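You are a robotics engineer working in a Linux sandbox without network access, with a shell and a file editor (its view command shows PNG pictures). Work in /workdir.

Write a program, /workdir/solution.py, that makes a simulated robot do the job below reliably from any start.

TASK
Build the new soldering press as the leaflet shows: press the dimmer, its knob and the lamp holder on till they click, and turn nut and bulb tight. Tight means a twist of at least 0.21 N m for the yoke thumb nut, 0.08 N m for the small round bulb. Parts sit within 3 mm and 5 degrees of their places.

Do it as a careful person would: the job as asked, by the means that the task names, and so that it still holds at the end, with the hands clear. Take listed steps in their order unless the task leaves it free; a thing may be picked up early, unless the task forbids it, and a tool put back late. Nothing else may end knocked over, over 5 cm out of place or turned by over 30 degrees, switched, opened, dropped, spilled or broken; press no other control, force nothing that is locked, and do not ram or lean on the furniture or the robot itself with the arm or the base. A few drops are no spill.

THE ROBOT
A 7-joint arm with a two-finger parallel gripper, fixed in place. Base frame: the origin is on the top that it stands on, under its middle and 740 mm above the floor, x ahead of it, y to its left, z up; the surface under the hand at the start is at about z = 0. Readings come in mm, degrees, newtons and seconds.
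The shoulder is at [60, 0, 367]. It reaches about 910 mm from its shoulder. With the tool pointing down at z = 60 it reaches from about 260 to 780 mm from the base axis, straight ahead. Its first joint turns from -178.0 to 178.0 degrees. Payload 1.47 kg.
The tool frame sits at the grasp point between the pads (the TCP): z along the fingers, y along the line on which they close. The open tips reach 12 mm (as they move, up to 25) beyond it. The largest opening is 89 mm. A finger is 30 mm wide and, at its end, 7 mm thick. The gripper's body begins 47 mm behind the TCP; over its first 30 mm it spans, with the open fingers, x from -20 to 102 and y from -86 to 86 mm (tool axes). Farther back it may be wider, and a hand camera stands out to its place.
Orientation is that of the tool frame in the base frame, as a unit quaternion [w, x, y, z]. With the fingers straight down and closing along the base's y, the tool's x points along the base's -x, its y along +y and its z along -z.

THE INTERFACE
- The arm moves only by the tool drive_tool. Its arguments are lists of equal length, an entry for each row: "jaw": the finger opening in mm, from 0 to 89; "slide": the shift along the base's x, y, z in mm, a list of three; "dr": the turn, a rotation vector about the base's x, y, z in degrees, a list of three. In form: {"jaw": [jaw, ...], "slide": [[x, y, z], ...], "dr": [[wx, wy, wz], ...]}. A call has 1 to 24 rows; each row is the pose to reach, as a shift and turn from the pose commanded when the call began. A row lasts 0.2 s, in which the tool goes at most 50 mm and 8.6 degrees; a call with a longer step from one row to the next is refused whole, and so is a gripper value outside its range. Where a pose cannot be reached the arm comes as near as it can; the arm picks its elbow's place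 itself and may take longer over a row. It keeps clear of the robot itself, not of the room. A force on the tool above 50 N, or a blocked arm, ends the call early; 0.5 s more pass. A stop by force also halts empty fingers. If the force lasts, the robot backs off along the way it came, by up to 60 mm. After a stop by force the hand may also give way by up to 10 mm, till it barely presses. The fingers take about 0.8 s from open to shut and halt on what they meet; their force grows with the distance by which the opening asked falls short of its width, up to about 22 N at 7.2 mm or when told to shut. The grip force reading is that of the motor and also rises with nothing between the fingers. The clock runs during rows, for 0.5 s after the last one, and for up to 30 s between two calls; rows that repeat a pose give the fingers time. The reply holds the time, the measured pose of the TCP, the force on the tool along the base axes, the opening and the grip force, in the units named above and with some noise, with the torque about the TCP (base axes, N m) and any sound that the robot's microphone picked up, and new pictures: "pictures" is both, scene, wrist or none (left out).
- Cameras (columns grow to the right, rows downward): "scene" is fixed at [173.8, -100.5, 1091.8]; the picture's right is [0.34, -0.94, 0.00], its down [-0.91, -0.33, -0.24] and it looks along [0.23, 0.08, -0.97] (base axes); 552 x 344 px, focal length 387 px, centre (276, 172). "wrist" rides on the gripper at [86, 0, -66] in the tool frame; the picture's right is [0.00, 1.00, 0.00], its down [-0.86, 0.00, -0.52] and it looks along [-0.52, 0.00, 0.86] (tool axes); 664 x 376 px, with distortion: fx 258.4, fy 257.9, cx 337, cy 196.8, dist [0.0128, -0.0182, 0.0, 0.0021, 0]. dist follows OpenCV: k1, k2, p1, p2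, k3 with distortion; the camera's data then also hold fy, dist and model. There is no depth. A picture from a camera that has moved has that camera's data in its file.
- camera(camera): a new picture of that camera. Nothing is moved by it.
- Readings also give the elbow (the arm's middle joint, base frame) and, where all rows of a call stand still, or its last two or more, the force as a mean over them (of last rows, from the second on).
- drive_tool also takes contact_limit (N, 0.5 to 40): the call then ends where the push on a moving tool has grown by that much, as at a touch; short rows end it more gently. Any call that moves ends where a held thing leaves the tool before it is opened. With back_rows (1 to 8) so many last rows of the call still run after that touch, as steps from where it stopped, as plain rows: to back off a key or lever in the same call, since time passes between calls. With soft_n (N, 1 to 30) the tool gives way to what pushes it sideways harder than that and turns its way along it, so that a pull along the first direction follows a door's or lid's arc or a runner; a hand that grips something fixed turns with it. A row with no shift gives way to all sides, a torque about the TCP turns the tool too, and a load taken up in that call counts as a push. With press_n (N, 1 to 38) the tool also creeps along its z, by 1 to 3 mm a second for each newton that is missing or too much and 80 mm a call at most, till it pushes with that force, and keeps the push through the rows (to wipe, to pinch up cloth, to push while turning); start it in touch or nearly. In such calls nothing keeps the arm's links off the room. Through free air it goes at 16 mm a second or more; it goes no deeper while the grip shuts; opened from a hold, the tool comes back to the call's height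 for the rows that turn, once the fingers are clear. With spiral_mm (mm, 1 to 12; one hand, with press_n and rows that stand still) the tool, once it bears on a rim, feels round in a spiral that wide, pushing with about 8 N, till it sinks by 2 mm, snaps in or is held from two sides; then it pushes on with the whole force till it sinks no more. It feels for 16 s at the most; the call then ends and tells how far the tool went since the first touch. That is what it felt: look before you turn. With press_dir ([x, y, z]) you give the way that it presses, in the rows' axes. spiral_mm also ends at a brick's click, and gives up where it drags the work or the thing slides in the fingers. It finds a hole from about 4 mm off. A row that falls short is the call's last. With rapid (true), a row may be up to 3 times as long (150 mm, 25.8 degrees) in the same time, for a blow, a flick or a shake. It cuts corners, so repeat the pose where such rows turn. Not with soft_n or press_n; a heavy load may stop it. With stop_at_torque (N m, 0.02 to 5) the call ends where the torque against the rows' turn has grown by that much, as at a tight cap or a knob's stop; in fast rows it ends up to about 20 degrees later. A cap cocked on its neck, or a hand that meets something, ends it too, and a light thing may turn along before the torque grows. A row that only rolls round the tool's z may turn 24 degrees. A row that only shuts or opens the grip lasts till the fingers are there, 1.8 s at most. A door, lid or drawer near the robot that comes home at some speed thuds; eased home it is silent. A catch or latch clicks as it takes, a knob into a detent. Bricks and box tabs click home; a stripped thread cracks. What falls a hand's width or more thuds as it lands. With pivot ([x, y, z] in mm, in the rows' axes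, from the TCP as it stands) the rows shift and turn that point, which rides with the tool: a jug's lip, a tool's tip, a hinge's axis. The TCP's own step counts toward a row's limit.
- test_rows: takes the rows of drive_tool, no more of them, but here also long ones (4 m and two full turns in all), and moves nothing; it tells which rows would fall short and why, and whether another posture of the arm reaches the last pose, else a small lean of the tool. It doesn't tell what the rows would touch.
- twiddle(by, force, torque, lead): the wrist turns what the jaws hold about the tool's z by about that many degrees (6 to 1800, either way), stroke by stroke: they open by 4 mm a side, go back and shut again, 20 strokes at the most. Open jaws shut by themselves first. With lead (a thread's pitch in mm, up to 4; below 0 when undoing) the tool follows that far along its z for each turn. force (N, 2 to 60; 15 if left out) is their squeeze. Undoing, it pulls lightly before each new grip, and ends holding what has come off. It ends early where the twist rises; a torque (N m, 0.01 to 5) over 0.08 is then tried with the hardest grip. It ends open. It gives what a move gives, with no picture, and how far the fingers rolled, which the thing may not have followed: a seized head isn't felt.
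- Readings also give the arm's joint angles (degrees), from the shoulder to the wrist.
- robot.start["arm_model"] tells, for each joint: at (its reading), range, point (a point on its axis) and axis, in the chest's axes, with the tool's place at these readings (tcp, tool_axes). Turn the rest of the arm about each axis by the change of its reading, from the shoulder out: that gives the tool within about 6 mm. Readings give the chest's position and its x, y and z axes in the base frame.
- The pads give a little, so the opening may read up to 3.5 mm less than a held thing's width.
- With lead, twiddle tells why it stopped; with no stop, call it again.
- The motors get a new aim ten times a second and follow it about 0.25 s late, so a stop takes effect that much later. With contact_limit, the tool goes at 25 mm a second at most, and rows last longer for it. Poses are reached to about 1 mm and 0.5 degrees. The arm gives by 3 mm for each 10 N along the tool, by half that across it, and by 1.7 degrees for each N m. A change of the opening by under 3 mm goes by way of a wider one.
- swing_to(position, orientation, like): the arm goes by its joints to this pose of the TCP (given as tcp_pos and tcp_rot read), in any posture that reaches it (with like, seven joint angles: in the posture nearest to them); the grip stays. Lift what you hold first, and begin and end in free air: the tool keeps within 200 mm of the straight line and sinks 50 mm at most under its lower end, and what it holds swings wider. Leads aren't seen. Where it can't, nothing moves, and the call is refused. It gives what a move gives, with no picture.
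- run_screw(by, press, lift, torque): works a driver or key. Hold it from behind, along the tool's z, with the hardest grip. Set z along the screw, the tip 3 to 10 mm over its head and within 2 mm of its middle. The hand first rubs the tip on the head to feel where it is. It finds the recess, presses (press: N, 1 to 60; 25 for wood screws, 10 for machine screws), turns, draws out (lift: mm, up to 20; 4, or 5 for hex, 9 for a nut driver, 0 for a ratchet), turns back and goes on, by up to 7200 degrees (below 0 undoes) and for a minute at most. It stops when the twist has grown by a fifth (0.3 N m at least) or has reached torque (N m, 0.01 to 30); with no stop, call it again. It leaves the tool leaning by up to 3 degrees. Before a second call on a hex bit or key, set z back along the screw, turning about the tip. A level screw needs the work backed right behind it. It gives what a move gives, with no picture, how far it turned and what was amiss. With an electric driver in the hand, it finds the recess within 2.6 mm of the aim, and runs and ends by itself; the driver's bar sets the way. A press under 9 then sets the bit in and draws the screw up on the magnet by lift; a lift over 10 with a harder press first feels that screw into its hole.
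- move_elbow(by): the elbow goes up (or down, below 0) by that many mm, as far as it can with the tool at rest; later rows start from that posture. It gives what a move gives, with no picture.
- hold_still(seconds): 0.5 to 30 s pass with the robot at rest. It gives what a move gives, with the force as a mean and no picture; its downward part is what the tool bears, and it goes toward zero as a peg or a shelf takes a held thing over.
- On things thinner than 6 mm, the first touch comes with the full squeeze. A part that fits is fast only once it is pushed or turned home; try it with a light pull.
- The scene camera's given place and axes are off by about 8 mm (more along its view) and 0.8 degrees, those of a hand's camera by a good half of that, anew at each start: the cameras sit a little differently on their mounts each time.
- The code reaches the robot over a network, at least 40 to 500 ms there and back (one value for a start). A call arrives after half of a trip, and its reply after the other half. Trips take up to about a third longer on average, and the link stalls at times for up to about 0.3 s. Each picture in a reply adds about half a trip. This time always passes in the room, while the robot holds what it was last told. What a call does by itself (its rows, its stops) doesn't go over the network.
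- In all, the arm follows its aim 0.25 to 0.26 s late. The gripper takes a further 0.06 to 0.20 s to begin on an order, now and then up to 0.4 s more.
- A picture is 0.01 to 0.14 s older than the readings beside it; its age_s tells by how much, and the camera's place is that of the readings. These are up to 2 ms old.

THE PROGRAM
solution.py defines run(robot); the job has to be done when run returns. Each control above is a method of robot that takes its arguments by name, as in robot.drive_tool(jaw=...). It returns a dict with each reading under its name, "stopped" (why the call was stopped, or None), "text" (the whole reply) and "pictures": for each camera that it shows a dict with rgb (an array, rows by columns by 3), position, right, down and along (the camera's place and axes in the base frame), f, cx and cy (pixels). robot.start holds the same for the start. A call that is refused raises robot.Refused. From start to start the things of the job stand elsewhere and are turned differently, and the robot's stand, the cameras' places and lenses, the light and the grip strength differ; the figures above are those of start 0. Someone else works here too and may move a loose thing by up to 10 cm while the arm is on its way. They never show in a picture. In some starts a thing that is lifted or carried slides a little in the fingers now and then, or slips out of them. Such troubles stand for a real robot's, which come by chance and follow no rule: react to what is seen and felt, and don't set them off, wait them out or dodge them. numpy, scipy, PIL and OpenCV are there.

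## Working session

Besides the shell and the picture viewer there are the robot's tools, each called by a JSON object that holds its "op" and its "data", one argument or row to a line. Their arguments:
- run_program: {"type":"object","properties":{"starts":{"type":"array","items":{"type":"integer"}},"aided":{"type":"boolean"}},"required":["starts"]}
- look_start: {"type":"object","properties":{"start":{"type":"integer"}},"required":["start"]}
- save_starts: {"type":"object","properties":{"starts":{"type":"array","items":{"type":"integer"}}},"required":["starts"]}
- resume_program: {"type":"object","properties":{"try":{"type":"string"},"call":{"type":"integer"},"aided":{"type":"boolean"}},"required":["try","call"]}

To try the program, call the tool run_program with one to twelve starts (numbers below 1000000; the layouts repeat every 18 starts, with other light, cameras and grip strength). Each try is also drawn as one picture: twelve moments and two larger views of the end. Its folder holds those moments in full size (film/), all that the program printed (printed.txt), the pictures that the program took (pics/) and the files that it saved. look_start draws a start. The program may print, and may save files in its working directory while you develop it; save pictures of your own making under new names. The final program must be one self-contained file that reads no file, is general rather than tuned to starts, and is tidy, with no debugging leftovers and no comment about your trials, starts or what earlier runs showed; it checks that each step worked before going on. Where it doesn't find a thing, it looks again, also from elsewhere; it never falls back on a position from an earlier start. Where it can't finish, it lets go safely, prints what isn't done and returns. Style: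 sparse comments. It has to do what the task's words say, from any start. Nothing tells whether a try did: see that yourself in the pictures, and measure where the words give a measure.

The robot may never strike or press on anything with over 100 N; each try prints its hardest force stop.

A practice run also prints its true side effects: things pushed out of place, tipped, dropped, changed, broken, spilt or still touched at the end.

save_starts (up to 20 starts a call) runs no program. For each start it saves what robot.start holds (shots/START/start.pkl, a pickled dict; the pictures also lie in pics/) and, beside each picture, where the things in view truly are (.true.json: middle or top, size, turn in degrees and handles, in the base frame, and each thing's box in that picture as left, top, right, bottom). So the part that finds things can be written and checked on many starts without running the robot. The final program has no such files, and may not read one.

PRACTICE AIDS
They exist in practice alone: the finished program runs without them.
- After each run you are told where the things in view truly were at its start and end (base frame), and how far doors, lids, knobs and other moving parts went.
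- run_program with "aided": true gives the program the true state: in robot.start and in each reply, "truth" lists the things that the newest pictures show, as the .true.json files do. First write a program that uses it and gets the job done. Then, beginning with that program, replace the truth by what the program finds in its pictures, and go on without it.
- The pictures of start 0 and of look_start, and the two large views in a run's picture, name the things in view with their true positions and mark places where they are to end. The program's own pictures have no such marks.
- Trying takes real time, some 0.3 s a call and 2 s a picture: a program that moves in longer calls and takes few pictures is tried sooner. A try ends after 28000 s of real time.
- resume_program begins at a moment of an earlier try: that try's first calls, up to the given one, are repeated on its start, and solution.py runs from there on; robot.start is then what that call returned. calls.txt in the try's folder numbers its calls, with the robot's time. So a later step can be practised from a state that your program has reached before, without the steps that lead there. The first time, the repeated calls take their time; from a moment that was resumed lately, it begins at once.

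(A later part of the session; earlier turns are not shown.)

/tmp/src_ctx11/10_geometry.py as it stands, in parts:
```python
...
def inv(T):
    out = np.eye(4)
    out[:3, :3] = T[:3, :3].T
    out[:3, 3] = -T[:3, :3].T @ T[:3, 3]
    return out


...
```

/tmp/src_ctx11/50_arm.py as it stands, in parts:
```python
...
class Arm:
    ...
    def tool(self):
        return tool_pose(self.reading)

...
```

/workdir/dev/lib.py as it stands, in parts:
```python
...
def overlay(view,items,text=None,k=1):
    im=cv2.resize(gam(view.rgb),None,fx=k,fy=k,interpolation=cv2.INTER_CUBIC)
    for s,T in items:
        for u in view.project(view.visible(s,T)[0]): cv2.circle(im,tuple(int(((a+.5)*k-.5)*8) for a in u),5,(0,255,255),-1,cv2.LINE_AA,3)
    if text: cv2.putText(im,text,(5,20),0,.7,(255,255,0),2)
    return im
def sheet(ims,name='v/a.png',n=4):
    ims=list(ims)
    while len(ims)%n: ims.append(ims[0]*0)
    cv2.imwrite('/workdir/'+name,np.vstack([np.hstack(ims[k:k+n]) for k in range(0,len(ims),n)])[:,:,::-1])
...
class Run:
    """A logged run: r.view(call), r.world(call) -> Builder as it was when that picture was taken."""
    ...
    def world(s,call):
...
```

```bash
cd /workdir && cat src/69_screw.py src/70_job.py; cat dev/wrap.py
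```

```text
# ---------------------------------------------------------------- screwing

WRIST = np.eye(7)[6]
JAW_STEP, NIP = 1.3, 10


class Spindle:
    """The tool's poses along a thread, by the angle of the wrist. The wrist is free from first to last."""

    def __init__(self, pose, joints, free, pitch):
        self.pose, self.joints, self.pitch = pose, joints, pitch
        self.first, self.last = max(np.split(free, np.flatnonzero(np.diff(free) > 5) + 1), key=len)[[0, -1]]
        self.middle = (self.first + self.last) / 2
        self.bias = np.zeros(3)

    def at(self, angle, rise=0.0):
        rise -= (angle - self.middle) * self.pitch / 360
        return shift(rise * Z) @ self.pose @ turn(Z, angle), self.joints + angle * WRIST


class Turner(Fitter):
    def spindle(self, step):
        """Finds the thread's axis. Pictures at opposite rolls cancel the errors of the camera's mount."""
        part = self.parts[step.part]
        _, self.width, centre, half = part.grips[0]
        T = frame(Y, X, -Z, apply(self.seat(step), (centre[2] - (half[2] or 8) + tip_reach(self.width)) * Z))
        T = T @ turn(Z, -first_guess(T[None])[0, 6])
        angles = np.arange(-165, 166, 5)
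        poses = np.array([T @ turn(Z, a) for a in angles])
        room = np.min([clearance(placed(shift(up * Z) @ poses, open_and_shut(self.width)), self.obstacles(part))
                       for up in (0, BACK / 2, BACK)], 0)
        free = angles[room > 2.5]
        pairs = [(a, a + 180) for a in free if a + 180 in free]
        if not pairs:
            raise Trouble(f'there is no room to turn the {step.part}')
        spindle, spots = Spindle(T, solve(T)[0][0], free, step.thread.pitch), []
        self.set_jaw(self.width + SLACK)
        for angle in sorted(pairs[len(pairs) // 2], key=lambda a: abs(a - self.joints[6])):
            self.go(*spindle.at(angle, BACK))
            if not self.refit(self.base, [self.snap()]):
                raise Trouble('the base has moved')
            spots.append(apply(self.base.pose, STEPS.get(step.parent, step).seat[:3, 3]))
        spindle.pose[:2, 3] = np.mean(spots, 0)[:2]
        note('spindle', spindle.first, spindle.last, spots[0] - spots[1])
        return spindle

    @contextmanager
    def straddling(self, spindle, angle):
        """The open fingers are round the threaded part at the start, and clear of it afterwards."""
        self.go(*spindle.at(angle, BACK))
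        try:
            if not self.touch(spindle.at(angle)[0], 4):
                raise Trouble('the fingers met something at the thread')
            yield
        finally:
            self.let_go()

    def roll(self, spindle, angle):
        """Turns by the wrist joint alone, which wobbles least."""
        T, joints = spindle.at(angle)
        self.swing(shift(spindle.bias) @ T, joints)

    def land(self, spindle, angle):
        """Rolls the open hand to this angle, again if it comes to rest off the axis."""
        self.set_jaw(self.width + SLACK)
        for k in range(10):
            self.roll(spindle, angle + k % 2 * 2)
            miss = (spindle.pose - self.tool)[:3, 3] * (1, 1, 0)
            if np.all(np.abs(miss @ self.tool[:3, :2]) < (0.6, 0.25)):
                break
            spindle.bias = np.clip(spindle.bias + 0.5 * miss, -1.2, 1.2)
        note('landed', k + 1, miss @ self.tool[:3, :3], spindle.bias)

    def feel(self, spindle):
        """The pinched part pulls the hand onto its axis along the closing line."""
        y = self.tool[:3, 1]
        pull = y @ (self.tool - spindle.pose)[:3, 3] + y @ self.force / 8
        spindle.pose[:3, 3] += 0.5 * y * np.clip(pull, -1, 1)
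        note('  felt', 'j7 %.0f pull %.2f' % (self.joints[6], pull), 'F', self.force @ self.tool[:3, :3], 'grip', self.reading['grasp_force'], 'M %.2f' % self.reading['ft_torque'][2])

    def pinch(self, force):
        for steps in np.arange(np.ceil(force / 3), 6):
            self.rows([self.aim] * 3, self.width - JAW_STEP * steps)
            if self.reading['grasp_force'] > force:
                return
        raise Trouble('there is nothing between the fingers')

    def stroke(self, spindle, force):
        """Pinches and turns step by step, till the wrist's run ends or a pop is heard; yields each step's twist."""
        pops = self.pops
        self.land(spindle, spindle.first)
        self.pinch(force)
        for angle in np.arange(spindle.first + NIP, spindle.last + 1, NIP):
            if self.pops == pops:
                self.feel(spindle)
                self.roll(spindle, angle)
            if self.pops > pops:
                return
            yield self.reading['ft_torque'][2]

    def screw_bulb(self, step):
        """A slight push on the bulb unclips the holder, so it is run down with a light grip.

        The firmer grip for the last steps still slips before the twist does harm.
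        """
        height = (inv(self.seat(step)) @ self.parts['bulb'].pose)[2, 3]
        left, strokes = min(height, 7) * 360 / step.thread.pitch, 0
        while strokes < 25:
            self.secure()
            spindle, pops = self.spindle(step), self.pops
            with self.straddling(spindle, spindle.first):
                while self.pops == pops and strokes < 25:
                    strokes, twists, running = strokes + 1, [0, 0], left > 0
                    for twist in self.stroke(spindle, 1.2 if running else 6):
                        left -= NIP
                        twists.append(twist)
                        if min(twists[-3:]) > step.thread.torque:
                            return
                        if running and left <= 0:
                            break
        raise Trouble('the bulb does not come tight')

    def screw_nut(self, step):
        pitch, torque = step.thread
        spindle = self.spindle(step)
        with self.straddling(spindle, spindle.middle):
            for _ in range(6):
                stop = self.call('twiddle', by=1800, force=15, torque=torque, lead=pitch)['stopped']
                self.resume()
                if stop:
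                    break
        if 'rose to the torque' not in (stop or ''):
            raise Trouble(f'the nut does not come tight: {stop}')
# ---------------------------------------------------------------- the job

class Builder(Turner):
    def __init__(self, robot):
        super().__init__(robot)
        self.done = set()

    def mounted(self, name):
        return self.parts[name].parent is self.things[STEPS[name].parent]

    def accept(self, step, T, screwed):
        """Keeps the part with what carries it, if this pose is its seat or, till it is screwed down, its thread."""
        part, seat = self.parts[step.part], self.seat(step)
        x, y, height = apply(inv(seat) @ T, part.shape.middle) - part.shape.middle
        angle = min(gap(T, place)[1] for place in seat @ part.spins) if part.turns else angle_between(T[:3, 2], Z)
        aside, above, askew = (4.5, 13, 10) if step.thread and not screwed else (2.8, 2.8, 4.5)
        fine = np.hypot(x, y) < aside and -2.8 < height < above and angle < askew
        if fine:
            part.put(part.levelled(T), self.things[step.parent])
        return fine

    def in_seat(self, step, views, screwed):
        part, seat = self.parts[step.part], self.seat(step)
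        place = min(seat @ part.spins, key=lambda T: gap(T, part.pose)[1])
        rests = [0] + step.rims[-1:] + ([4, 8] if step.thread else [])
        best = max((self.judge(part, place @ shift(h * Z), views, (1, 1, 2, 1.5, 1.5, 2)) for h in rests),
                   key=lambda found: found.score)
        best = self.way_up(part, best, views, 14)
        note('seated?', part.name, 'score %.2f support %.2f n %d' % (best.score, best.support, best.count), (inv(seat) @ best.pose)[:3, 3], 'tilt %.1f' % angle_between(best.pose[:3, 2], Z))
        return best.score > part.least and self.accept(step, best.pose, screwed)

    def confirm(self, step, views, screwed=True):
        """Looks from several sides whether the part is in its seat."""
        part = self.parts[step.part]
        size, middle = part.shape.size, apply(self.seat(step), part.shape.middle)
        for lean in (45, 35, 55):
            views = views + self.look(middle, 150 + 0.7 * size.max(), lean, views, part, size.min() / 2)
            if len(views) > 1 and self.in_seat(step, views[-2:], screwed):
                return True
        return False

    def mount(self, step):
        """Takes the part to its seat, by way of the bench if it needs another grasp."""
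        part = self.parts[step.part]
        for _ in range(5):
            views = self.locate(part)
            if self.accept(step, part.pose, screwed=False):
                return
            try:
                hold, stage = self.plan(step)
            except Cramped:
                self.bring_out(part, views)
                continue
            self.take(part, views, hold)
            if stage is None:
                break
            self.set_down(stage)
        else:
            raise Trouble(f'the {part.name} could not be taken the right way round')
        snaps = self.snaps
        self.insert(step)
        if step.click and step.part != 'knob':
            self.press(snaps)
        self.let_go()
        if step.part == 'knob':
            self.press_knob()
        if not self.confirm(step, [self.snap()], screwed=False):
            raise Trouble(f'the {part.name} is not in its seat')

    def assemble(self, step):
        if self.held:
            self.put_aside()
        self.secure()
        self.mount(step)
        self.secure()
        if step.thread:
            (self.screw_bulb if step.part == 'bulb' else self.screw_nut)(step)
            if not self.confirm(step, [self.snap()]):
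                raise Trouble(f'the {step.part} is not screwed home')
        self.done.add(step.part)

    def review(self):
        """Looks whether the base is in place, and the mounted parts that nothing else holds down."""
        views = []
        for _ in range(3):
            views += self.look(apply(self.base.pose, (0, -10, 80)), 330, 40, views, self.base)
        if not self.refit(self.base, views):
            self.find_again(self.base)
        for name, step in reversed(STEPS.items()):
            part, screwed = self.parts[name], name in self.done
            covered = any(STEPS[other].covers == name for other in self.parts if self.mounted(other))
            if self.mounted(name) and not covered and not step.slides:
                if not self.in_seat(step, views, screwed) and not self.confirm(step, [], screwed):
                    part.put(part.pose)
                    self.done.discard(name)

    def recover(self, part, trouble):
        self.resume()
        if self.held:
            self.put_aside()
        if isinstance(trouble, Dropped):
            self.set_jaw(self.width + SLACK)
            self.touch(self.aim @ shift(-BACK * Z), 8)
        elif part.local is not None and part.parent is None:
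            self.lose(part)
        self.review()

    def build(self):
        setbacks = dict.fromkeys(STEPS, 0)
        while len(self.done) < len(STEPS):
            step = next(step for name, step in STEPS.items() if name not in self.done)
            checkpoint(self, step.part)
            try:
                self.assemble(step)
                if len(self.done) == len(STEPS):
                    self.review()
            except Trouble as trouble:
                print(f'{step.part}: {trouble}')
                setbacks[step.part] += 1
                if setbacks[step.part] > 5:
                    return
                with suppress(Trouble):
                    self.recover(self.parts[step.part], trouble)

    def leave(self):
        if self.held:
            self.put_aside()
        self.look(apply(self.base.pose, (0, -60, 100)), 420, 20, subject=self.base)


def run(robot):
    builder = Builder(robot)
    try:
        restore(builder) or builder.survey()
        builder.build()
        builder.leave()
    except Trouble as trouble:
        print(trouble)
    missing = [name for name in STEPS if name not in builder.done]
    print('Not done: ' + ', '.join(missing) if missing else 'The press is built.')


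# ---- dev logging
import pickle as _pickle, time as _time, traceback as _tb, os as _os
np.set_printoptions(precision=1, suppress=True, linewidth=250)
_L = None
_marks = []
RESUME = None
def note(*a):
    def f(x):
        if isinstance(x, (float, np.floating)): return '%.1f' % x
        if isinstance(x, tuple): return '(' + ' '.join(f(y) for y in x) + ')'
        if isinstance(x, np.ndarray): return '[' + ' '.join('%.1f' % y for y in x.ravel()) + ']'
        return str(x)
    print('%d/%.0fs' % (len(_L.log) - 1, _L.t), *[f(x) for x in a])
def keep(kind, **kw):
    _marks.append(dict(kind=kind, call=len(_L.log) - 1, **kw))
def _state(b):
    return dict(pairs=list(b.lens.pairs[:40]), drift=b.lens.drift, mount=b.lens.mount, gain=b.lens.gain, zones=b.zones, aim=b.aim, jaw=b.jaw, done=set(b.done), width=b.width, snaps=b.snaps, pops=b.pops, lost={n: p.lost_at for n, p in b.parts.items()},
                held=b.held and b.held.name, grasp=b.grasp,
                things={n: (t.parent and t.parent.name, t.local) for n, t in b.things.items()})
class _Guard(BaseException): pass
STEP_LIMIT, RUN_LIMIT = 700, 3600
_t0 = [None, None]
def checkpoint(b, name):
    if _t0[1] != name: _t0[:] = _L.t, name
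    note('=====', name); keep('state', name=name, state=_state(b)); _dump()
def _dump():
    _pickle.dump(_marks, open('marks.pkl', 'wb'))
def restore(b):
    global _B
    _B = b
    if RESUME is None: return False
    s = _pickle.loads(RESUME)
    b.lens.mount, b.lens.gain, b.zones, b.aim, b.jaw, b.done, b.width, b.grasp = (s[k] for k in ('mount', 'gain', 'zones', 'aim', 'jaw', 'done', 'width', 'grasp'))
    b.lens.pairs, b.lens.drift = s['pairs'], s['drift']
    b.held = b.things.get(s['held']); b.done = set(b.done); b.snaps, b.pops = s['snaps'], s['pops']
    for n, p in s.get('lost', {}).items(): b.parts[n].lost_at = p
    for n, (p, T) in s['things'].items(): b.things[n].parent, b.things[n].local = b.things.get(p), T
    return True
class _Logger:
    def __init__(s, robot):
        s._r = robot; s.Refused = robot.Refused; s.start = robot.start; s.log = [('start', {}, s._slim(robot.start))]; s.t = s.t0 = robot.start.get('t', 0)
    def _slim(s, r):
        r = dict(r)
        if r.get('pictures'):
            r['pictures'] = {k: dict(p, rgb=cv2.imencode('.png', p['rgb'])[1]) for k, p in r['pictures'].items()}
        return r
    def __getattr__(s, name):
        def f(**kw):
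            if _t0[0] is not None and (s.t - _t0[0] > STEP_LIMIT or s.t - s.t0 > RUN_LIMIT): raise _Guard('TIME GUARD')
            try: r = getattr(s._r, name)(**kw)
            except s.Refused as e:
                s.log.append((name, kw, str(e))); raise
            s.t = r.get('t', s.t)
            s.log.append((name, kw, s._slim(r)))
            if r.get('heard'): note('HEARD', r['heard'], 'in', name)
            if r.get('stopped') and 'changed by as much' not in r['stopped']: note('STOP', r['stopped'][:90])
            if name == 'camera': keep('picture', state=_state(_B))
            return r
        return f
_run = run
def run(robot):
    global _L
    L = _L = _Logger(robot); t = _time.time(); c = _time.process_time()
    import sys, io
    out, sys.stdout = sys.stdout, open('notes.txt', 'w', buffering=1)
    try: _run(L)
    except (Exception, _Guard): print(_tb.format_exc())
    finally:
        sys.stdout.close(); sys.stdout = out
        _dump(); _pickle.dump(L.log, open('log.pkl', 'wb')); print('wall %.0f cpu %.0f calls %d' % (_time.time() - t, _time.process_time() - c, len(L.log)))
        print(open('notes.txt').read()[-100:])
```

```bash
cd /workdir && cat dev/lib.py dev/t41.py dev/t42.py dev/pecks.py dev/show.sh dev/sum.sh dev/inject.py dev/p.py dev/skip.py; python dev/build.py
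```

```text
import sys,glob,pickle,time,json,os
for _f in sorted(glob.glob('/workdir/src/*.py')): exec(compile(open(_f).read(),_f,'exec'))
np.set_printoptions(precision=2,suppress=True,linewidth=170)
def rundir(run): return '/workdir/runs/%03d_start%d'%run
def load_log(run):
    log=pickle.load(open(rundir(run)+'/log.pkl','rb'))
    for n,kw,r in log:
        if isinstance(r,dict):
            for p in (r.get('pictures') or {}).values(): p['rgb']=cv2.imdecode(p['rgb'],-1)
    return log
def log_views(log,mount):
    out=[]; last=None
    for i,(n,kw,r) in enumerate(log):
        if not isinstance(r,dict): continue
        if 'tcp_pos' in r: last=r
        if 'wrist' in (r.get('pictures') or {}):
            v=View(r['pictures']['wrist'],mount,tool_pose(last),last['opening']); v.call=i; out.append(v)
    return out
def gam(im,g=.7): return (255*(im/255.)**g).astype(np.uint8)
def draw(view,items,size=400,screens=(),span=None,text=None,centre=None):
    P=[view.visible(s,T,screens)[0] for s,T in items]; U=view.project(np.vstack(P))
    if not len(U) and centre is None: return np.zeros((size,size,3),np.uint8)
    c=(U.max(0)+U.min(0))/2 if centre is None else view.project(centre); k=size/(span or ((U.max(0)-U.min(0)).max()+16))
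    M=np.array([[k,0,size/2-k*c[0]],[0,k,size/2-k*c[1]]])
    im=cv2.warpAffine(gam(view.rgb),M,(size,size),flags=cv2.INTER_CUBIC)
    for u in U@M[:,:2].T+M[:,2]: cv2.circle(im,tuple(int(a*8) for a in u),7,(0,255,255),-1,cv2.LINE_AA,3)
    if text: cv2.putText(im,text,(3,14),0,.45,(255,255,0),1)
    return im
def overlay(view,items,text=None,k=1):
    im=cv2.resize(gam(view.rgb),None,fx=k,fy=k,interpolation=cv2.INTER_CUBIC)
    for s,T in items:
        for u in view.project(view.visible(s,T)[0]): cv2.circle(im,tuple(int(((a+.5)*k-.5)*8) for a in u),5,(0,255,255),-1,cv2.LINE_AA,3)
    if text: cv2.putText(im,text,(5,20),0,.7,(255,255,0),2)
    return im
def sheet(ims,name='v/a.png',n=4):
    ims=list(ims)
    while len(ims)%n: ims.append(ims[0]*0)
    cv2.imwrite('/workdir/'+name,np.vstack([np.hstack(ims[k:k+n]) for k in range(0,len(ims),n)])[:,:,::-1])
SURVEYS=[(8,s) for s in range(11)]+[(9,12),(9,14),(9,17)]
def survey(run):
    log=load_log(run); B,mount=pickle.load(open(rundir(run)+'/cal.pkl','rb'))
    lens=Lens(); lens.mount=mount; V=log_views(log,lens)[1:]; truth={}; lens.gain=(YELLOW/np.median(np.vstack([v.colours(base_shape(),B)[0] for v in V]),0)).astype(np.float32)
    for n,kw,r in log:
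        if isinstance(r,dict):
            for t in r.get('truth') or []:
                truth.setdefault((t['name'],round(t['centre'][0]/8),round(t['centre'][1]/8)),t)
    return V,B,list(truth.values())
def mosaic(V,T,xr,yr,z=0,cell=2,grid=100,screens=()):
    g=np.stack(np.broadcast_arrays(np.arange(*xr,cell),np.arange(yr[1],yr[0],-cell)[:,None],float(z)),-1); P=apply(T,g)
    acc=0;W=1e-9
    for v in V:
        u=v.project(P).astype(np.float32); w=cv2.remap(v.open_sight(screens),u,None,1)*np.maximum(unit(v.eye-P)[...,2],0)**30
        acc=acc+v.sample(v.rgb,u)*w[...,None]; W=W+w
    im=gam(acc/W[...,None])
    for x in range(-1000,1001,grid):
        i=int((x-xr[0])/cell); j=int((yr[1]-x)/cell)
        cv2.line(im,(i,0),(i,8),(0,0,255)); cv2.putText(im,str(x),(i-10,20),0,.35,(0,0,255)); cv2.line(im,(0,j),(8,j),(0,0,255)); cv2.putText(im,str(x),(10,j+4),0,.35,(0,0,255))
        for y in range(-1000,1001,grid): cv2.circle(im,(i,int((yr[1]-y)/cell)),1,(0,0,255),-1)
    return im
NAMES={'pegged anvil':'anvil','plug nest':'nest','dimmer unit':'dimmer','heat knob':'knob','yoke thumb nut':'nut','pine carriage':'carriage','top yoke':'yoke','heat guard':'guard','plug-in lamp holder':'holder','small round bulb':'bulb','guide rod':'rod','nylon spacer':'spacer','return spring':'spring','press iron':'iron'}
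def truth_pose(t):
    n=NAMES[t['name']]
    return shift(t['centre'])@turn(Z,t['yaw'])@shift(0,{'carriage':28,'yoke':-23.5}.get(n,0),-t['size'][2]/2)
exec('def fitdims'+open('/workdir/dev/measure.py').read().split('def fitdims')[1])
def side(v,T,w,z0,z1,k=4,step=10):
    P,axis=T[:3,3],T[:3,2]
    d=unit(P+axis*(z0+z1)/2-v.eye); u=unit(np.cross(d,axis))
    g=np.stack(np.meshgrid(np.arange(-w,w,1/k),np.arange(z1,z0,-1/k)),-1); Q=P+g[...,:1]*u+g[...,1:]*axis
    im=gam(v.sample(v.rgb,v.project(Q)),.6)
    for z in range(int(np.ceil(z0/step))*step,int(z1),step):
        y=int((z1-z)*k); cv2.line(im,(0,y),(8,y),(0,255,255),1); cv2.putText(im,str(z),(10,y+4),0,.35,(0,255,255),1)
    for x in range(-20,21,5): cv2.line(im,(int((x+w)*k),0),(int((x+w)*k),12 if x%10==0 else 6),(0,255,255),1)
    return im
def note(*a): pass
def keep(*a,**k): pass
class FakeRobot:
    start=dict(tcp_rot=[0,0,1,0],tcp_pos=[400,0,300],ft_force=[0,0,0])
class Run:
    """A logged run: r.view(call), r.world(call) -> Builder as it was when that picture was taken."""
    def __init__(s,n,start):
        s.log=load_log((n,start)); s.marks=pickle.load(open(rundir((n,start))+'/marks.pkl','rb')); s.start=start
        s.states={m['call']:m['state'] for m in s.marks if m['kind']=='picture'}
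        s.lens=Lens(); last=s.states[max(s.states)]; s.lens.mount,s.lens.gain=last['mount'],last['gain']
        s.views={v.call:v for v in log_views(s.log,s.lens)}
        for v in s.views.values(): s.lens.compare(v.given[:3,3],v.tool)
        s.fix=np.eye(4) if 'drift' in last else s.lens.drift
    def world(s,call):
        st=s.states[min(c for c in s.states if c>=call)] if call<=max(s.states) else s.states[max(s.states)]; b=Builder(FakeRobot); b.lens=s.lens
        b.zones,b.aim,b.jaw,b.done,b.width,b.grasp=(st[k] for k in('zones','aim','jaw','done','width','grasp')); b.held=b.things.get(st['held'])
        for n,(p,T) in st['things'].items(): b.things[n].parent,b.things[n].local=b.things.get(p),(T if p or T is None else s.fix@T)
        c0=[m['call'] for m in s.marks if m['kind']=='state'][0]
        if call>c0:
            b.first_views=[v for c,v in s.views.items() if 0<c<=c0]; w=s.world(c0); b.first_blocks=moved(np.eye(4),[x for p in w.parts.values() for x in p.blocks],4)
        b.reading=[r for n,k,r in s.log[:call+1] if isinstance(r,dict) and 'tcp_pos' in r][-1]
        return b
    def truth(s,call,name):
        return [t for t in s.log[call][2].get('truth') or [] if NAMES.get(t['name'])==name.split()[-1]]
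    def calls(s,a,b):
        for i in range(a,b):
            n,kw,r=s.log[i]
            k={x:(y if x not in('slide','dr','jaw') else np.round(y[-1],1)) for x,y in kw.items()}
            if not isinstance(r,dict): print(i,n,k,r); continue
            if 'tcp_pos' not in r: print(i,n); continue
            print(i,n,len(kw.get('jaw',[])),*['%s=%s'%x for x in k.items() if x[0] not in('position','orientation','like')],'->',r['t'],r['tcp_pos'],r.get('mean force') or r['ft_force'],r['opening'],r.get('heard',''),(r['stopped'] or '')[:40])
exec(open('/workdir/dev/lib.py').read())
import re
out=[]
for d in sorted(glob.glob('/workdir/runs/03[0234]_*')):
    n,s=map(int,re.findall(r'(\d+)_start(\d+)',d)[0]); L=open(d+'/notes.txt').read().splitlines(); r=None
    for i,l in enumerate(L):
        m=re.match(r'(\d+)/\d+s in hand (\w+ rod|iron)',l)
        if not m: continue
        at=[]
        for x in L[i+1:]:
            if '  at [' in x: at.append([float(a) for a in re.search(r'at \[(.*?)\]',x)[1].split()])
            elif 'in hand' in x or '=====' in x: break
        if not at: continue
        r=r or Run(n,s); c=int(m[1]); b=r.world(c); v=r.views[c]
        st=r.states[c]
        out.append(dict(n=n,s=s,call=c,name=m[2],at=np.array(at),view=v,grasp=st['grasp'],seat=b.seat(STEPS[m[2]]),note=l))
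pickle.dump([{k:(x if k!='view' else x.__dict__|{'lens':x.lens.__dict__}) for k,x in o.items()} for o in out],open('/tmp/hov.pkl','wb')); print(len(out))
exec(open('/workdir/dev/lib.py').read())
H=pickle.load(open('/tmp/hov.pkl','rb')); K=kit()
for h in H:
    v=View.__new__(View); v.__dict__.update(h['view']); l=Lens(); l.__dict__.update(h['view']['lens']); v.lens=l; h['view']=v; h['T']=v.tool@inv(h['grasp'])
if __name__=='__main__':
    ims=[]
    for h in H:
        if 'rod' not in h['name']: continue
        v,T=h['view'],h['T']; im=draw(v,[(Shape(),T)],150,span=44,centre=T[:3,3],text='%d:%d n%d h%.0f'%(h['s'],h['call'],len(h['at']),h['at'][0,2]))
        P=v.project(v.visible(K[h['name']].shape,T)[0]); c=v.project(T[:3,3]); k=150/44
        for u in (P-c)*k+75:
            cv2.circle(im,tuple(int(a*8) for a in u),4,(0,255,255),-1,cv2.LINE_AA,3)
        ims.append(im)
    sheet(ims,n=10)
import sys,glob,re,collections
D=collections.defaultdict(list)
for d in sorted(sum((glob.glob('/workdir/runs/%03d_*'%int(n)) for n in sys.argv[1:]),[])):
    cur=None; n=0
    for l in open(d+'/notes.txt'):
        m=re.match(r'\d+/\d+s (.*)',l)
        if not m: continue
        s=m[1]
        if s.startswith('====='):
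            if n: D[cur].append(n)
            cur=s.split()[-1]; n=0
        elif s.startswith('  at'): n+=1
    if n: D[cur].append(n)
for k,v in D.items(): print(k,' '.join(map(str,sorted(v))))
#!/bin/bash
# show.sh RUN START [grep -v pattern]
sed -E "s/[\"']stopped in row [0-9]*: the force on the tool changed[^]]*/TOUCH/; s/'mean force: [^']*',? ?//; s/stopped in row [0-9]*: //; s/; the commanded pose is now the measured one//; s/the tool went since the first touch/went/; s/np.float64//g" runs/$(printf %03d $1)_start$2/notes.txt | grep -v "${3:-XXXX}" | cut -c1-${4:-190}
#!/bin/bash
# sum.sh RUN : troubles, pops, thuds, step times
for d in runs/$(printf %03d $1)_start*; do echo "--- $d"; python3 - $d/notes.txt <<'P'
import sys,re
L=open(sys.argv[1]).read().splitlines(); out=[]; cur=None; pecks=0; t0=0; pops=0; ev=[]
def flush(t):
    if cur: out.append('%s %ds%s%s'%(cur,t-t0,' p%d'%pecks if pecks>4 else '',' POP%d'%pops if pops else ''))
t=0
for l in L:
    m=re.match(r'(\d+)/(\d+)s (.*)',l)
    if not m: ev.append('   [%d] '%t+l[:150]); continue
    t=int(m[2]); s=m[3]
    if s.startswith('====='): flush(t); cur=s[6:]; t0=t; pecks=pops=0
    elif s.startswith('  at'): pecks+=1
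    elif s.startswith('HEARD'):
        pops+=s.count('pop')
        if re.search('thud|crack|click',s): ev.append('   '+cur+' '+l[:120])
    elif s.startswith('STOP') and 'twist at' not in s: ev.append('   '+str(cur)+' '+l[:120])
    elif s.startswith(('ends','drag')): ev.append('   '+l[:120])
flush(t); print(', '.join(out)); print('\n'.join(ev))
P
done
import os as _o
_rng = np.random.default_rng(int.from_bytes(_o.urandom(4), 'little'))
DROP_P = globals().get('DROP_P', {})
_seen = set()
_take = Builder.take
def _take2(self, part, views, hold):
    _take(self, part, views, hold)
    if part.name not in _seen:
        _seen.add(part.name)
        if _rng.random() < DROP_P.get(part.name.split()[-1], 0.25):
            step = STEPS[part.name]
            try:
                cost, where = self.rate_seat(step, Grasps([self.grasp], [self.width], [0]))
                if not np.isfinite(cost[0]): raise Trouble()
                spin = inv(self.seat(step)) @ where[0]; spin[2, 3] = step.rims[0]
                goal = shift(HOVER * Z) @ self.seat(step) @ spin @ self.grasp
                up, across, q_mid, down = self.route(goal, solve(goal)[0][0], self.obstacles(), self.hand())
                if _rng.random() < 0.6:
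                    k = _rng.integers(1, len(up) + 1); self.rows(spaced(up[:k] + [up[k - 1]], 35))
                else:
                    self.rows(spaced(up + [up[-1]], 35)); k = _rng.integers(0, len(across) - 1)
                    if k: self.swing(across[k], q_mid[k])
            except Dropped: raise
            except Trouble: self.raise_by(_rng.uniform(0, 80))
            note('drag INJECTED DROP', part.name, (self.tool @ inv(self.grasp))[:3, 3], 'in base', apply(inv(self.base.pose), (self.tool @ inv(self.grasp))[:3, 3]))
            self.rows([self.aim] * 6, self.width + 10)
            self.set_jaw(0)
Builder.take = _take2
DROP_P = dict(anvil=0.3, nest=0.3, dimmer=0.2, knob=0.4, holder=0.15, bulb=0.4, rod=0.35, spacer=0.3, spring=0.35, carriage=0.3, yoke=0.3, nut=0.4, guard=0.4, iron=0.4)
SKIP = globals().get("SKIP", [])
def _build(self):
    for name, step in STEPS.items():
        if name in SKIP or name in self.done: continue
        for attempt in range(3):
            checkpoint(self, name)
            try:
                self.assemble(step); break
            except Trouble as trouble:
                print(f'TROUBLE {name}: {trouble}')
                with suppress(Trouble): self.recover(self.parts[name], trouble)
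            except _Guard:
                if _L.t - _L.t0 > RUN_LIMIT: raise
                print('TROUBLE step time guard', name); _t0[0] = _L.t
                with suppress(Trouble):
                    if self.held: self.put_aside()
                    else: self.set_jaw(self.width + SLACK); self.back_off()
                self.snaps = self.pops + 3
                break
    self.review()
Builder.build = _build
2317 lines
```

```bash
cd /workdir && cat src/40_kinematics.py | head -150; grep -n "right rod\|left rod" runs/034_start51/notes.txt | head -40
```

```text
# ---------------------------------------------------------------- the arm's shape

SHOULDER = np.array([60.0, 0, 367])
LINKS = {2: (52.5, 0, 293), 3: (-77.5, 0, 342.5), 5: (-76, 0, 246.8)}
JOINT_LOW = np.array([-170, -110, -170, 32, -170, -88, -168.0])
JOINT_HIGH = np.array([170, 112, 170, 176, 170, 170, 168.0])
ROBOT = [block((-140, 140), (-132, 220), (66, 102)), post(115, (0, 70)), post(70, (100, 430), 60, 0),
         post(45, (100, 1400), -102, 170)]
CAMERA = frame(Y, unit([-0.856, 0, -0.517]), unit([-0.517, 0, 0.856]), (86.4, 0, -66.2))


def chain(q):
    """Joint frames, joint places and tool poses for rows of joint angles."""
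    q = np.radians(np.atleast_2d(q))
    n = len(q)
    R, p = np.tile(np.eye(3), (n, 1, 1)), np.tile(SHOULDER, (n, 1))
    frames, places = [], []
    for i in range(7):
        a, b = (2, 0) if i % 2 else (0, 1)
        c, s = np.cos(q[:, i, None]), np.sin(q[:, i, None])
        R, old = R.copy(), R
        R[:, :, a] = c * old[:, :, a] + s * old[:, :, b]
        R[:, :, b] = c * old[:, :, b] - s * old[:, :, a]
        frames.append(R)
        places.append(p)
        if i in LINKS:
            p = p + R @ np.array(LINKS[i], float)
    tool = np.tile(np.eye(4), (n, 1, 1))
    tool[:, :3, :3], tool[:, :3, 3] = R * [-1, -1, 1], p
    return frames, places, tool


def first_guess(T):
    z = T[:, :3, 2]
    w = T[:, :3, 3] - 246.8 * z - SHOULDER
    out = unit(w * [1, 1, 0])
    side = np.cross(Z, out)
    x6 = unit(np.cross(side, z))
    w = w + 76 * x6
    a, b = 297.7, 351.2
    d = np.clip(np.linalg.norm(w, axis=1), 100, 640)
    bend = np.arccos((d * d - a * a - b * b) / (2 * a * b))
    lean = np.arctan2((w * out).sum(1), w[:, 2]) - np.arctan2(b * np.sin(bend), a + b * np.cos(bend))
    q = np.zeros((len(T), 7))
    q[:, 0] = np.degrees(np.arctan2(out[:, 1], out[:, 0]))
    q[:, 1] = np.degrees(lean) - 10.2
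    q[:, 3] = np.degrees(bend) + 22.9
    q[:, 5] = np.degrees(np.arctan2((z * out).sum(1), z[:, 2])) % 360 - q[:, 1] - q[:, 3]
    x7 = -T[:, :3, 0]
    q[:, 6] = np.degrees(np.arctan2((x7 * np.cross(z, x6)).sum(1), (x7 * x6).sum(1)))
    return q


def solve(T, seed=None, rounds=16):
    """Joint angles with the elbow up for each pose, and how much room is left to the joints' limits."""
    T = np.asarray(T).reshape(-1, 4, 4)
    q = first_guess(T) if seed is None else np.broadcast_to(seed, (len(T), 7)).copy()
    for k in range(rounds + 1):
        frames, places, tool = chain(q)
        e = np.hstack([(T[:, :3, 3] - tool[:, :3, 3]) / 300,
                       0.5 * np.cross(tool[:, :3, :3], T[:, :3, :3], axis=1).sum(2)])
        if k == rounds:
            break
        axes = np.stack([R[:, :, 1 if i % 2 else 2] for i, R in enumerate(frames)], 1)
        arms = tool[:, None, :3, 3] - np.stack(places, 1)
        J = np.concatenate([np.cross(axes, arms) / 300, axes], 2)
        pull = -np.radians(q) * [0, 0, 0.4, 0, 0.12, 0, 0] * (k < rounds - 4)
        rest = e - np.einsum('nij,ni->nj', J, pull)
        step = pull + (J @ np.linalg.solve(J.transpose(0, 2, 1) @ J + 4e-4 * np.eye(6), rest[..., None]))[..., 0]
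        q = q + np.degrees(step) / np.maximum(1, np.abs(step).max(1, keepdims=True) / 0.4)
    room = np.minimum(q - JOINT_LOW, JOINT_HIGH - q).min(1)
    facing = (tool[:, :3, :3] * T[:, :3, :3]).sum((1, 2)) > 2.9
    return q, np.where((np.abs(e).max(1) < 0.004) & facing, room, -99.0)


def tip_reach(opening):
    return np.interp(opening, [0, 10, 20, 35, 50, 70, 89], [24.8, 25.3, 25.3, 24.7, 22.9, 18.8, 12.4])


def balls(xs, ys, zs, r):
    return [(x, y, z, r) for x in xs for y in ys for z in zs]


def hand_balls(opening):
    """Spheres that fill the fingers and the hand, in tool axes."""
    y, z = opening / 2, tip_reach(opening)
    finger = (balls((-12, -6, 0, 6, 12), [y + 3.5], (z - 3.2, z - 9, z - 15), 3.7)
              + balls((-15, 15), (y + 1, y + 6), [z - 0.5], 0.5)
              + balls((-10, 0, 10), [y + 6.5], (z - 22, z - 30, z - 38), 7)
              + balls((-7, 7), [y + 13], [z - 50], 11)
              + balls((-4, 4), [y + 21], [z - 67], 13)
              + balls([0], [np.interp(opening, [0, 89], [43, 74])], [np.interp(opening, [0, 89], [-58, -80])], 14))
    finger = np.array(finger)
    body = (balls((-10, 10), (-36, -18, 0, 18, 36), [-61], 15)
            + balls([0], (-24, 0, 24), [-84], 28) + balls([0], (-18, 18), [-115], 34)
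            + balls([0], [0], (-150, -180), 46) + balls([0], (-42, 42), [-172], 14)
            + balls([-44], (-8, 8), (-95, -112, -130), 15)
            + [(90, 0, -78, 23), (66, 0, -104, 11), (48, 0, -118, 12)])
    return np.vstack([finger, finger * [1, -1, 1, 1], body])


def arm_balls(q):
    """Spheres along the forearm and the wrist, for rows of joint angles."""
    frames, places, _ = chain(q)
    spots = [(3, (0, 0, 0), 62), (3, (-60, 0, 50), 56), (3, (-77, 0, 110), 52), (3, (-77, 0, 160), 52),
             (4, (0, 0, -130), 58), (4, (0, 0, -70), 66), (4, (0, 45, 0), 46), (4, (0, -45, 0), 46),
             (5, (0, 0, 0), 50), (5, (-76, 0, 0), 50), (5, (-76, 0, 45), 46), (5, (-38, 0, 20), 48)]
    return np.stack([np.column_stack([places[j] + frames[j] @ np.array(p, float), np.full(len(places[j]), r)])
                     for j, p, r in spots], 1)


def placed(T, spheres):
    """The spheres as seen from outside, for each of the poses."""
    T = np.asarray(T).reshape(-1, 4, 4)
    centres = spheres[:, :3] @ T[:, :3, :3].transpose(0, 2, 1) + T[:, None, :3, 3]
    return np.concatenate([centres, np.broadcast_to(spheres[:, 3:], centres.shape[:2] + (1,))], 2)


def clearance(spheres, blocks):
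    """Least distance of each set of spheres from the blocks: (pose, half sizes, round or not)."""
    best = np.full(len(spheres), 60.0)
    if not len(spheres):
        return best
    flat = spheres.reshape(-1, 4).astype(np.float32)
    owner = np.repeat(np.arange(len(spheres)), spheres.shape[1])
    low, high = (flat[:, :3] - flat[:, 3:] - 25).T.copy(), (flat[:, :3] + flat[:, 3:] + 25).T.copy()
    for T, half, is_round in blocks:
        span = np.abs(T[:3, :3]) @ half
        a, b = T[:3, 3] - span, T[:3, 3] + span
        near = np.flatnonzero((low[2] < b[2]) & (low[0] < b[0]) & (high[0] > a[0])
                              & (low[1] < b[1]) & (high[1] > a[1]))
        if not len(near):
            continue
        d = np.abs((flat[near, :3] - T[:3, 3]) @ T[:3, :3])
        d = np.column_stack([np.hypot(d[:, 0], d[:, 1]), d[:, 2]]) - half[1:] if is_round else d - half
        dist = np.linalg.norm(np.maximum(d, 0), axis=1) + np.minimum(d.max(1), 0) - flat[near, 3]
        np.minimum.at(best, owner[near], dist)
    return best


def camera_pose(target, direction, distance, roll=0.0):
    """Tool pose whose camera sees the target in the middle; at roll 0 the picture's top is away from the robot."""
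    along = unit(direction)
    out = unit((np.asarray(target) - SHOULDER) * [1, 1, 0])
    right = unit(np.cross(along, apply(turn(Z, roll), out)))
    return frame(right, np.cross(along, right), along, target - distance * along) @ inv(CAMERA)


226:520/830s ===== left rod
227:529/845s close left rod 2 score 0.82 support 0.57 n 284 (1.0 0.1) [1.0 3.1]
228:529/845s plan left rod slant 10 hold 0.7 take 0.4 ahead 0.1  [0.0 -1.1 166.0]
229:534/854s before left rod score 0.67 support 0.42 n 142 (3.5 0.7) (0.2 0.1)
231:538/859s held left rod 0.32 [-0.1 0.0 -0.1]
233:543/870s in hand left rod n 105 0.32 [0.0 0.0 0.1] -0.0 0.33 [-0.1 0.0 0.4] -0.0 0.33 [-0.0 0.0 0.3] -0.1 
234:543/870s held left rod 0.33 [-0.1 0.0 0.4]
236:552/886s seated? left rod score 0.72 support 0.47 n 269 [1.0 -0.1 -1.0] tilt 0.1
237:552/886s ===== right rod
238:560/896s close right rod 2 score 0.87 support 0.62 n 278 (1.6 0.3) [1.0 3.2]
239:560/896s plan right rod slant 0 hold 0.7 take 0.2 ahead 0.1  [0.0 0.0 166.1]
240:564/903s before right rod score 0.61 support 0.36 n 142 (0.9 0.1) (0.2 0.1)
242:568/908s held right rod 0.21 [-0.1 0.0 -0.2]
244:573/919s in hand right rod n 102 0.47 [-0.0 0.0 -0.0] 0.1 0.46 [-0.0 0.0 -1.0] 0.2 0.47 [-0.1 0.0 -0.9] 0.4 
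245:573/919s held right rod 0.47 [-0.0 0.0 -0.0]
263:613/981s in hand right rod n 102 0.41 [0.0 0.0 0.1] 0.0 0.43 [-0.0 0.1 -1.4] 0.1 0.43 [-0.0 0.1 -0.5] 2.2 
264:613/981s held right rod 0.43 [-0.0 0.1 -1.4]
290:677/1080s seated? right rod score 0.79 support 0.54 n 315 [-1.7 -19.7 0.1] tilt 6.6
291:681/1086s seated? right rod score 0.76 support 0.51 n 287 [-1.7 -19.9 0.0] tilt 6.8
292:684/1090s seated? right rod score 0.64 support 0.39 n 296 [-1.7 -15.9 32.4] tilt 6.7
293:TROUBLE right rod: the right rod is not in its seat
295:693/1102s seated? left rod score 0.72 support 0.47 n 402 [0.5 1.1 -1.0] tilt 0.4
299:693/1102s ===== right rod
300:740/1210s found right rod 0.74 [744.1 -325.9 2.4] [0.1]
301:740/1210s found right rod 0.73 [744.0 -354.0 2.1] [0.1]
302:740/1210s found right rod 0.73 [415.0 -273.6 118.2] [9.9]
303:740/1210s found right rod 0.72 [744.1 -340.6 2.2] [0.1]
304:746/1248s close right rod 2 score 0.82 support 0.70 n 160 (0.4 0.9) [-0.0 0.7]
305:754/1262s ends right rod 4 score 0.86 support 0.74 n 303 (167.1 180.0) [0.0 3.5]
306:754/1262s drag tight right rod inf [0.0 -17.3 83.2] [0.0 0.3 0.9] 12.0
307:TROUBLE right rod: no grasp fits the right rod
309:766/1283s seated? left rod score 0.78 support 0.53 n 377 [0.1 -0.0 -0.8] tilt 0.1
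313:766/1283s ===== right rod
314:776/1297s found right rod 0.90 [744.0 -364.9 2.6] [-0.0]
315:776/1297s found right rod 0.83 [743.9 -284.0 2.2] [-0.0]
316:776/1297s found right rod 0.81 [744.0 -383.1 2.6] [-0.0]
317:776/1297s found right rod 0.72 [744.8 -271.6 20.5] [0.2]
318:776/1297s found right rod 0.69 [744.0 -355.5 20.4] [0.1]
319:783/1316s close right rod 2 score 0.81 support 0.67 n 169 (171.0 179.7) [-0.0 1.6]
320:792/1333s ends right rod 4 score 0.78 support 0.63 n 341 (14.1 0.1) [-0.0 15.1]
```

```bash
cd /workdir && cat > dev/t44.py <<'E'
exec(open('/workdir/dev/lib.py').read())
r=Run(34,51)
ims=[overlay(r.views[c],[(r.world(c).parts['right rod'].shape,r.views[c].tool@inv(r.states[c]['grasp']))],str(c)) for c in (573,613)]
cs=[c for c in r.views if 740<=c<=754]
b=r.world(754)
ims+=[overlay(r.views[c],[(b.parts['right rod'].shape,r.world(c).parts['right rod'].pose)],str(c)) for c in cs[-4:]]
sheet(ims,n=2)
E
python dev/t44.py
```

```text
(no output)
```

View /workdir/v/a.png

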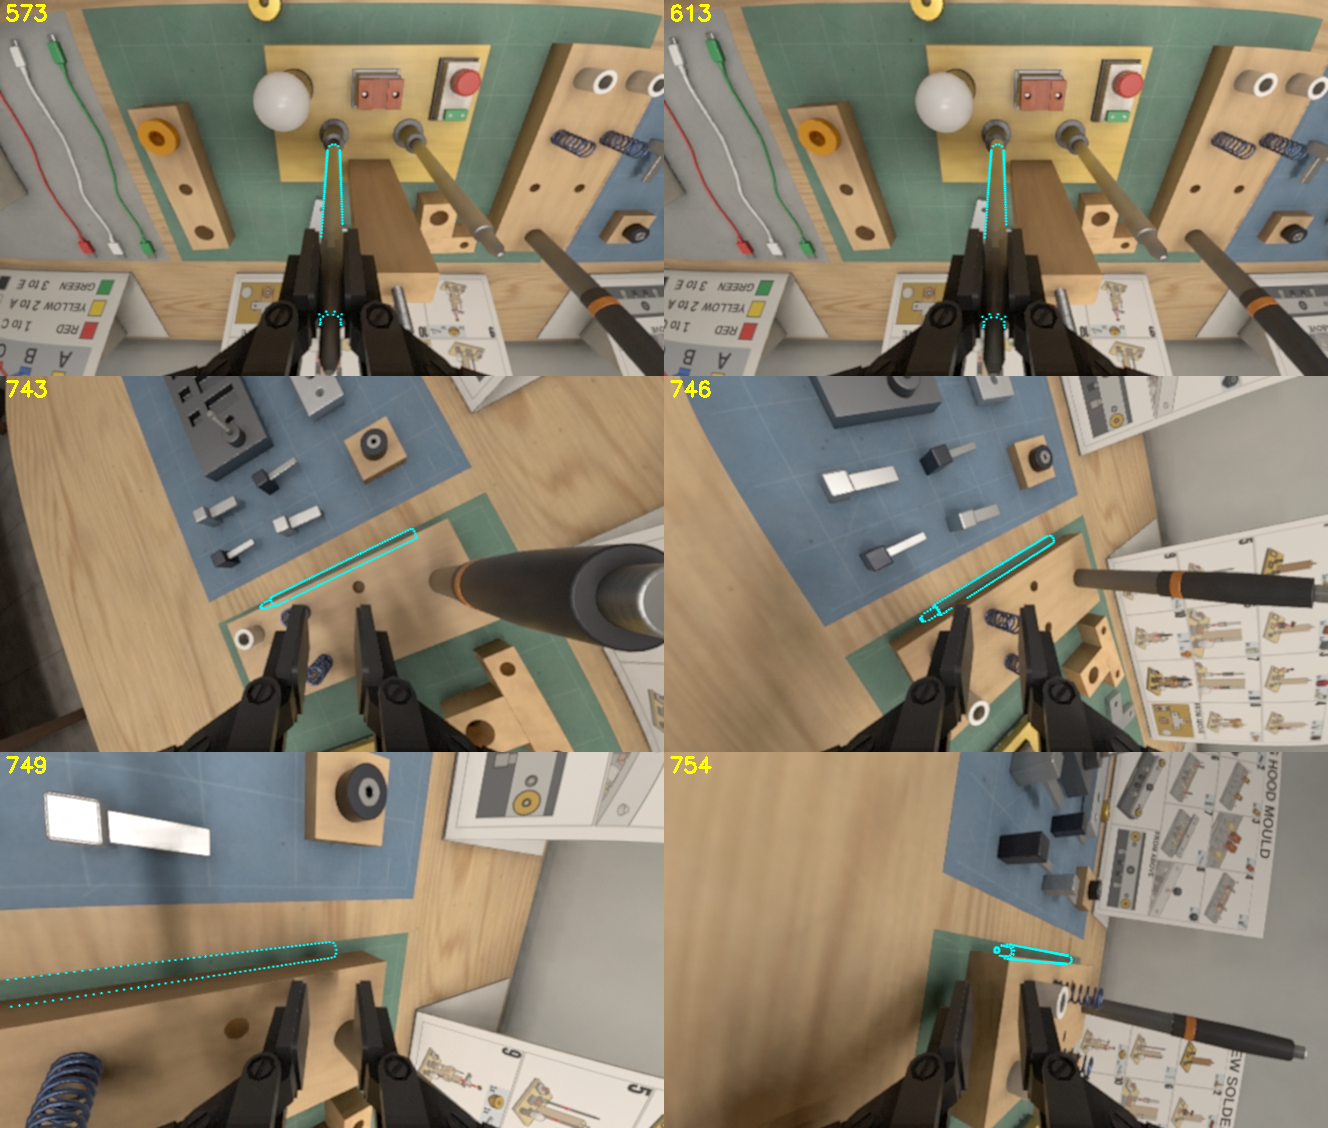

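```bash
cd /workdir && python dev/pecks.py 30 32 33 34; grep -n "ends .* rod\|close .* rod\|found .* rod" runs/034_start*/notes.txt | cut -c1-170
```

```text
anvil 1 1 1 1 1 1 1 1 1 1 1 2 2 2 2 2 2 2 4 7 7 10 16 28
nest 1 1 1 1 1 1 1 1 1 1 1 1 1 1 1 1 1 1 1 1 2 2 2 5
dimmer 1 1 1 1 1 1 1 1 1 1 1 1 1 1 2 2 3 3 3 4 4 6 7 9
knob 1 1 1 1 1 1 1 1 1 1 1 1 1 2 2 2 3 3 3 3 4 4 7
holder 1 1 1 1 1 1 1 1 1 1 1 1 1 1 1 2 2 2 2 2 3 4 11
bulb 1 1 1 1 1 1 1 1 1 1 1 1 1 1 1 1 1 1 1 1 1 1
rod 1 1 1 1 1 1 1 1 1 1 1 1 1 1 1 1 1 1 1 1 1 1 1 1 1 1 1 1 1 1 1 1 1 1 1 1 2 2 2 4 7 41 70
spacer 1 1 1 1 1 1 1 1 1 1 1 1 1 1 1 1 1 1 1 1 1 2 2 2 2 2 2 2 2 3 3 3 3 5 5 5 8 9 19
spring 1 1 1 1 1 1 1 1 1 1 1 1 1 1 1 1 1 1 1 2 2 2 2 2 2 2 2 2 3 3 3 3 4 5 9 9
carriage 1 1 1 1 1 1 1 1 1 2 2 3 3 3 4 5 5 5 8
yoke 1 1 1 1 1 1 1 1 1 1 1 1 1 1 1 1 2 2 2
nut 1 1 1 1 1 1 1 1 1 1 1 1 2 2 2 2 3 5 6
guard 1 1 1 1 1 1 1 1 1 1 1 1 1 1 2 2 4
iron 1 1 1 1 1 1 1 1 1 1 1 1 1 1 1 3 4
runs/034_start47/notes.txt:221:527/863s close left rod 2 score 0.89 support 0.64 n 260 (0.7 0.1) [1.0 3.4]
runs/034_start47/notes.txt:232:565/927s close right rod 2 score 0.95 support 0.70 n 280 (1.3 0.4) [1.0 3.4]
runs/034_start48/notes.txt:203:440/663s close left rod 2 score 0.86 support 0.61 n 281 (0.7 0.0) [1.0 3.9]
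runs/034_start48/notes.txt:214:470/710s close right rod 2 score 0.90 support 0.65 n 221 (0.8 0.1) [1.0 3.3]
runs/034_start48/notes.txt:228:524/800s found right rod 0.75 [294.8 59.1 35.0] [0.2]
runs/034_start48/notes.txt:229:524/800s found right rod 0.69 [284.6 45.2 35.0] [-0.1]
runs/034_start48/notes.txt:230:524/800s found right rod 0.65 [304.1 71.8 33.7] [0.3]
runs/034_start48/notes.txt:231:530/837s close right rod 2 score 0.65 support 0.46 n 208 (10.1 1.9) [0.0 38.3]
runs/034_start48/notes.txt:232:536/843s close right rod 2 score 0.69 support 0.44 n 247 (10.8 3.7) [-0.1 44.4]
runs/034_start48/notes.txt:233:543/854s ends right rod 4 score 0.64 support 0.39 n 476 (165.2 176.4) [-0.0 361.5]
runs/034_start48/notes.txt:240:575/913s close right rod 2 score 0.87 support 0.62 n 295 (179.4 179.5) [0.0 4.6]
runs/034_start48/notes.txt:241:584/930s ends right rod 4 score 0.84 support 0.59 n 594 (1.0 0.2) [0.0 55.8]
runs/034_start50/notes.txt:137:534/948s close left rod 2 score 0.90 support 0.65 n 284 (0.4 0.2) [1.0 3.9]
runs/034_start50/notes.txt:148:567/1006s close right rod 2 score 0.91 support 0.66 n 244 (0.8 0.1) [1.0 4.0]
runs/034_start50/notes.txt:162:601/1063s found right rod 0.82 [495.4 -131.7 117.9] [10.0]
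runs/034_start50/notes.txt:163:601/1063s found right rod 0.69 [403.4 2.7 62.8] [3.8]
runs/034_start50/notes.txt:164:601/1063s found right rod 0.66 [414.3 11.7 58.6] [2.3]
runs/034_start50/notes.txt:165:607/1079s close right rod 2 score 0.88 support 0.63 n 288 (8.0 2.8) [1.0 19.4]
runs/034_start51/notes.txt:227:529/845s close left rod 2 score 0.82 support 0.57 n 284 (1.0 0.1) [1.0 3.1]
runs/034_start51/notes.txt:238:560/896s close right rod 2 score 0.87 support 0.62 n 278 (1.6 0.3) [1.0 3.2]
runs/034_start51/notes.txt:300:740/1210s found right rod 0.74 [744.1 -325.9 2.4] [0.1]
runs/034_start51/notes.txt:301:740/1210s found right rod 0.73 [744.0 -354.0 2.1] [0.1]
runs/034_start51/notes.txt:302:740/1210s found right rod 0.73 [415.0 -273.6 118.2] [9.9]
runs/034_start51/notes.txt:303:740/1210s found right rod 0.72 [744.1 -340.6 2.2] [0.1]
runs/034_start51/notes.txt:304:746/1248s close right rod 2 score 0.82 support 0.70 n 160 (0.4 0.9) [-0.0 0.7]
runs/034_start51/notes.txt:305:754/1262s ends right rod 4 score 0.86 support 0.74 n 303 (167.1 180.0) [0.0 3.5]
runs/034_start51/notes.txt:314:776/1297s found right rod 0.90 [744.0 -364.9 2.6] [-0.0]
runs/034_start51/notes.txt:315:776/1297s found right rod 0.83 [743.9 -284.0 2.2] [-0.0]
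runs/034_start51/notes.txt:316:776/1297s found right rod 0.81 [744.0 -383.1 2.6] [-0.0]
runs/034_start51/notes.txt:317:776/1297s found right rod 0.72 [744.8 -271.6 20.5] [0.2]
runs/034_start51/notes.txt:318:776/1297s found right rod 0.69 [744.0 -355.5 20.4] [0.1]
runs/034_start51/notes.txt:319:783/1316s close right rod 2 score 0.81 support 0.67 n 169 (171.0 179.7) [-0.0 1.6]
runs/034_start51/notes.txt:320:792/1333s ends right rod 4 score 0.78 support 0.63 n 341 (14.1 0.1) [-0.0 15.1]
runs/034_start52/notes.txt:217:523/957s close left rod 2 score 0.86 support 0.61 n 264 (0.5 0.2) [1.0 3.8]
runs/034_start52/notes.txt:230:562/1034s found left rod 0.66 [658.8 -238.2 41.2] [1.9]
runs/034_start52/notes.txt:231:569/1057s close left rod 2 score 0.71 support 0.49 n 227 (178.4 172.5) [-0.3 59.4]
runs/034_start52/notes.txt:232:578/1075s ends left rod 4 score 0.79 support 0.54 n 465 (0.4 1.5) [-2.9 593.1]
runs/034_start52/notes.txt:243:608/1128s close right rod 2 score 0.95 support 0.70 n 276 (0.6 0.1) [1.0 4.0]
runs/034_start53/notes.txt:194:433/619s close left rod 2 score 0.93 support 0.68 n 280 (0.3 0.2) [1.0 3.8]
runs/034_start53/notes.txt:205:463/663s close right rod 2 score 0.95 support 0.70 n 257 (0.4 0.1) [1.0 4.3]
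```

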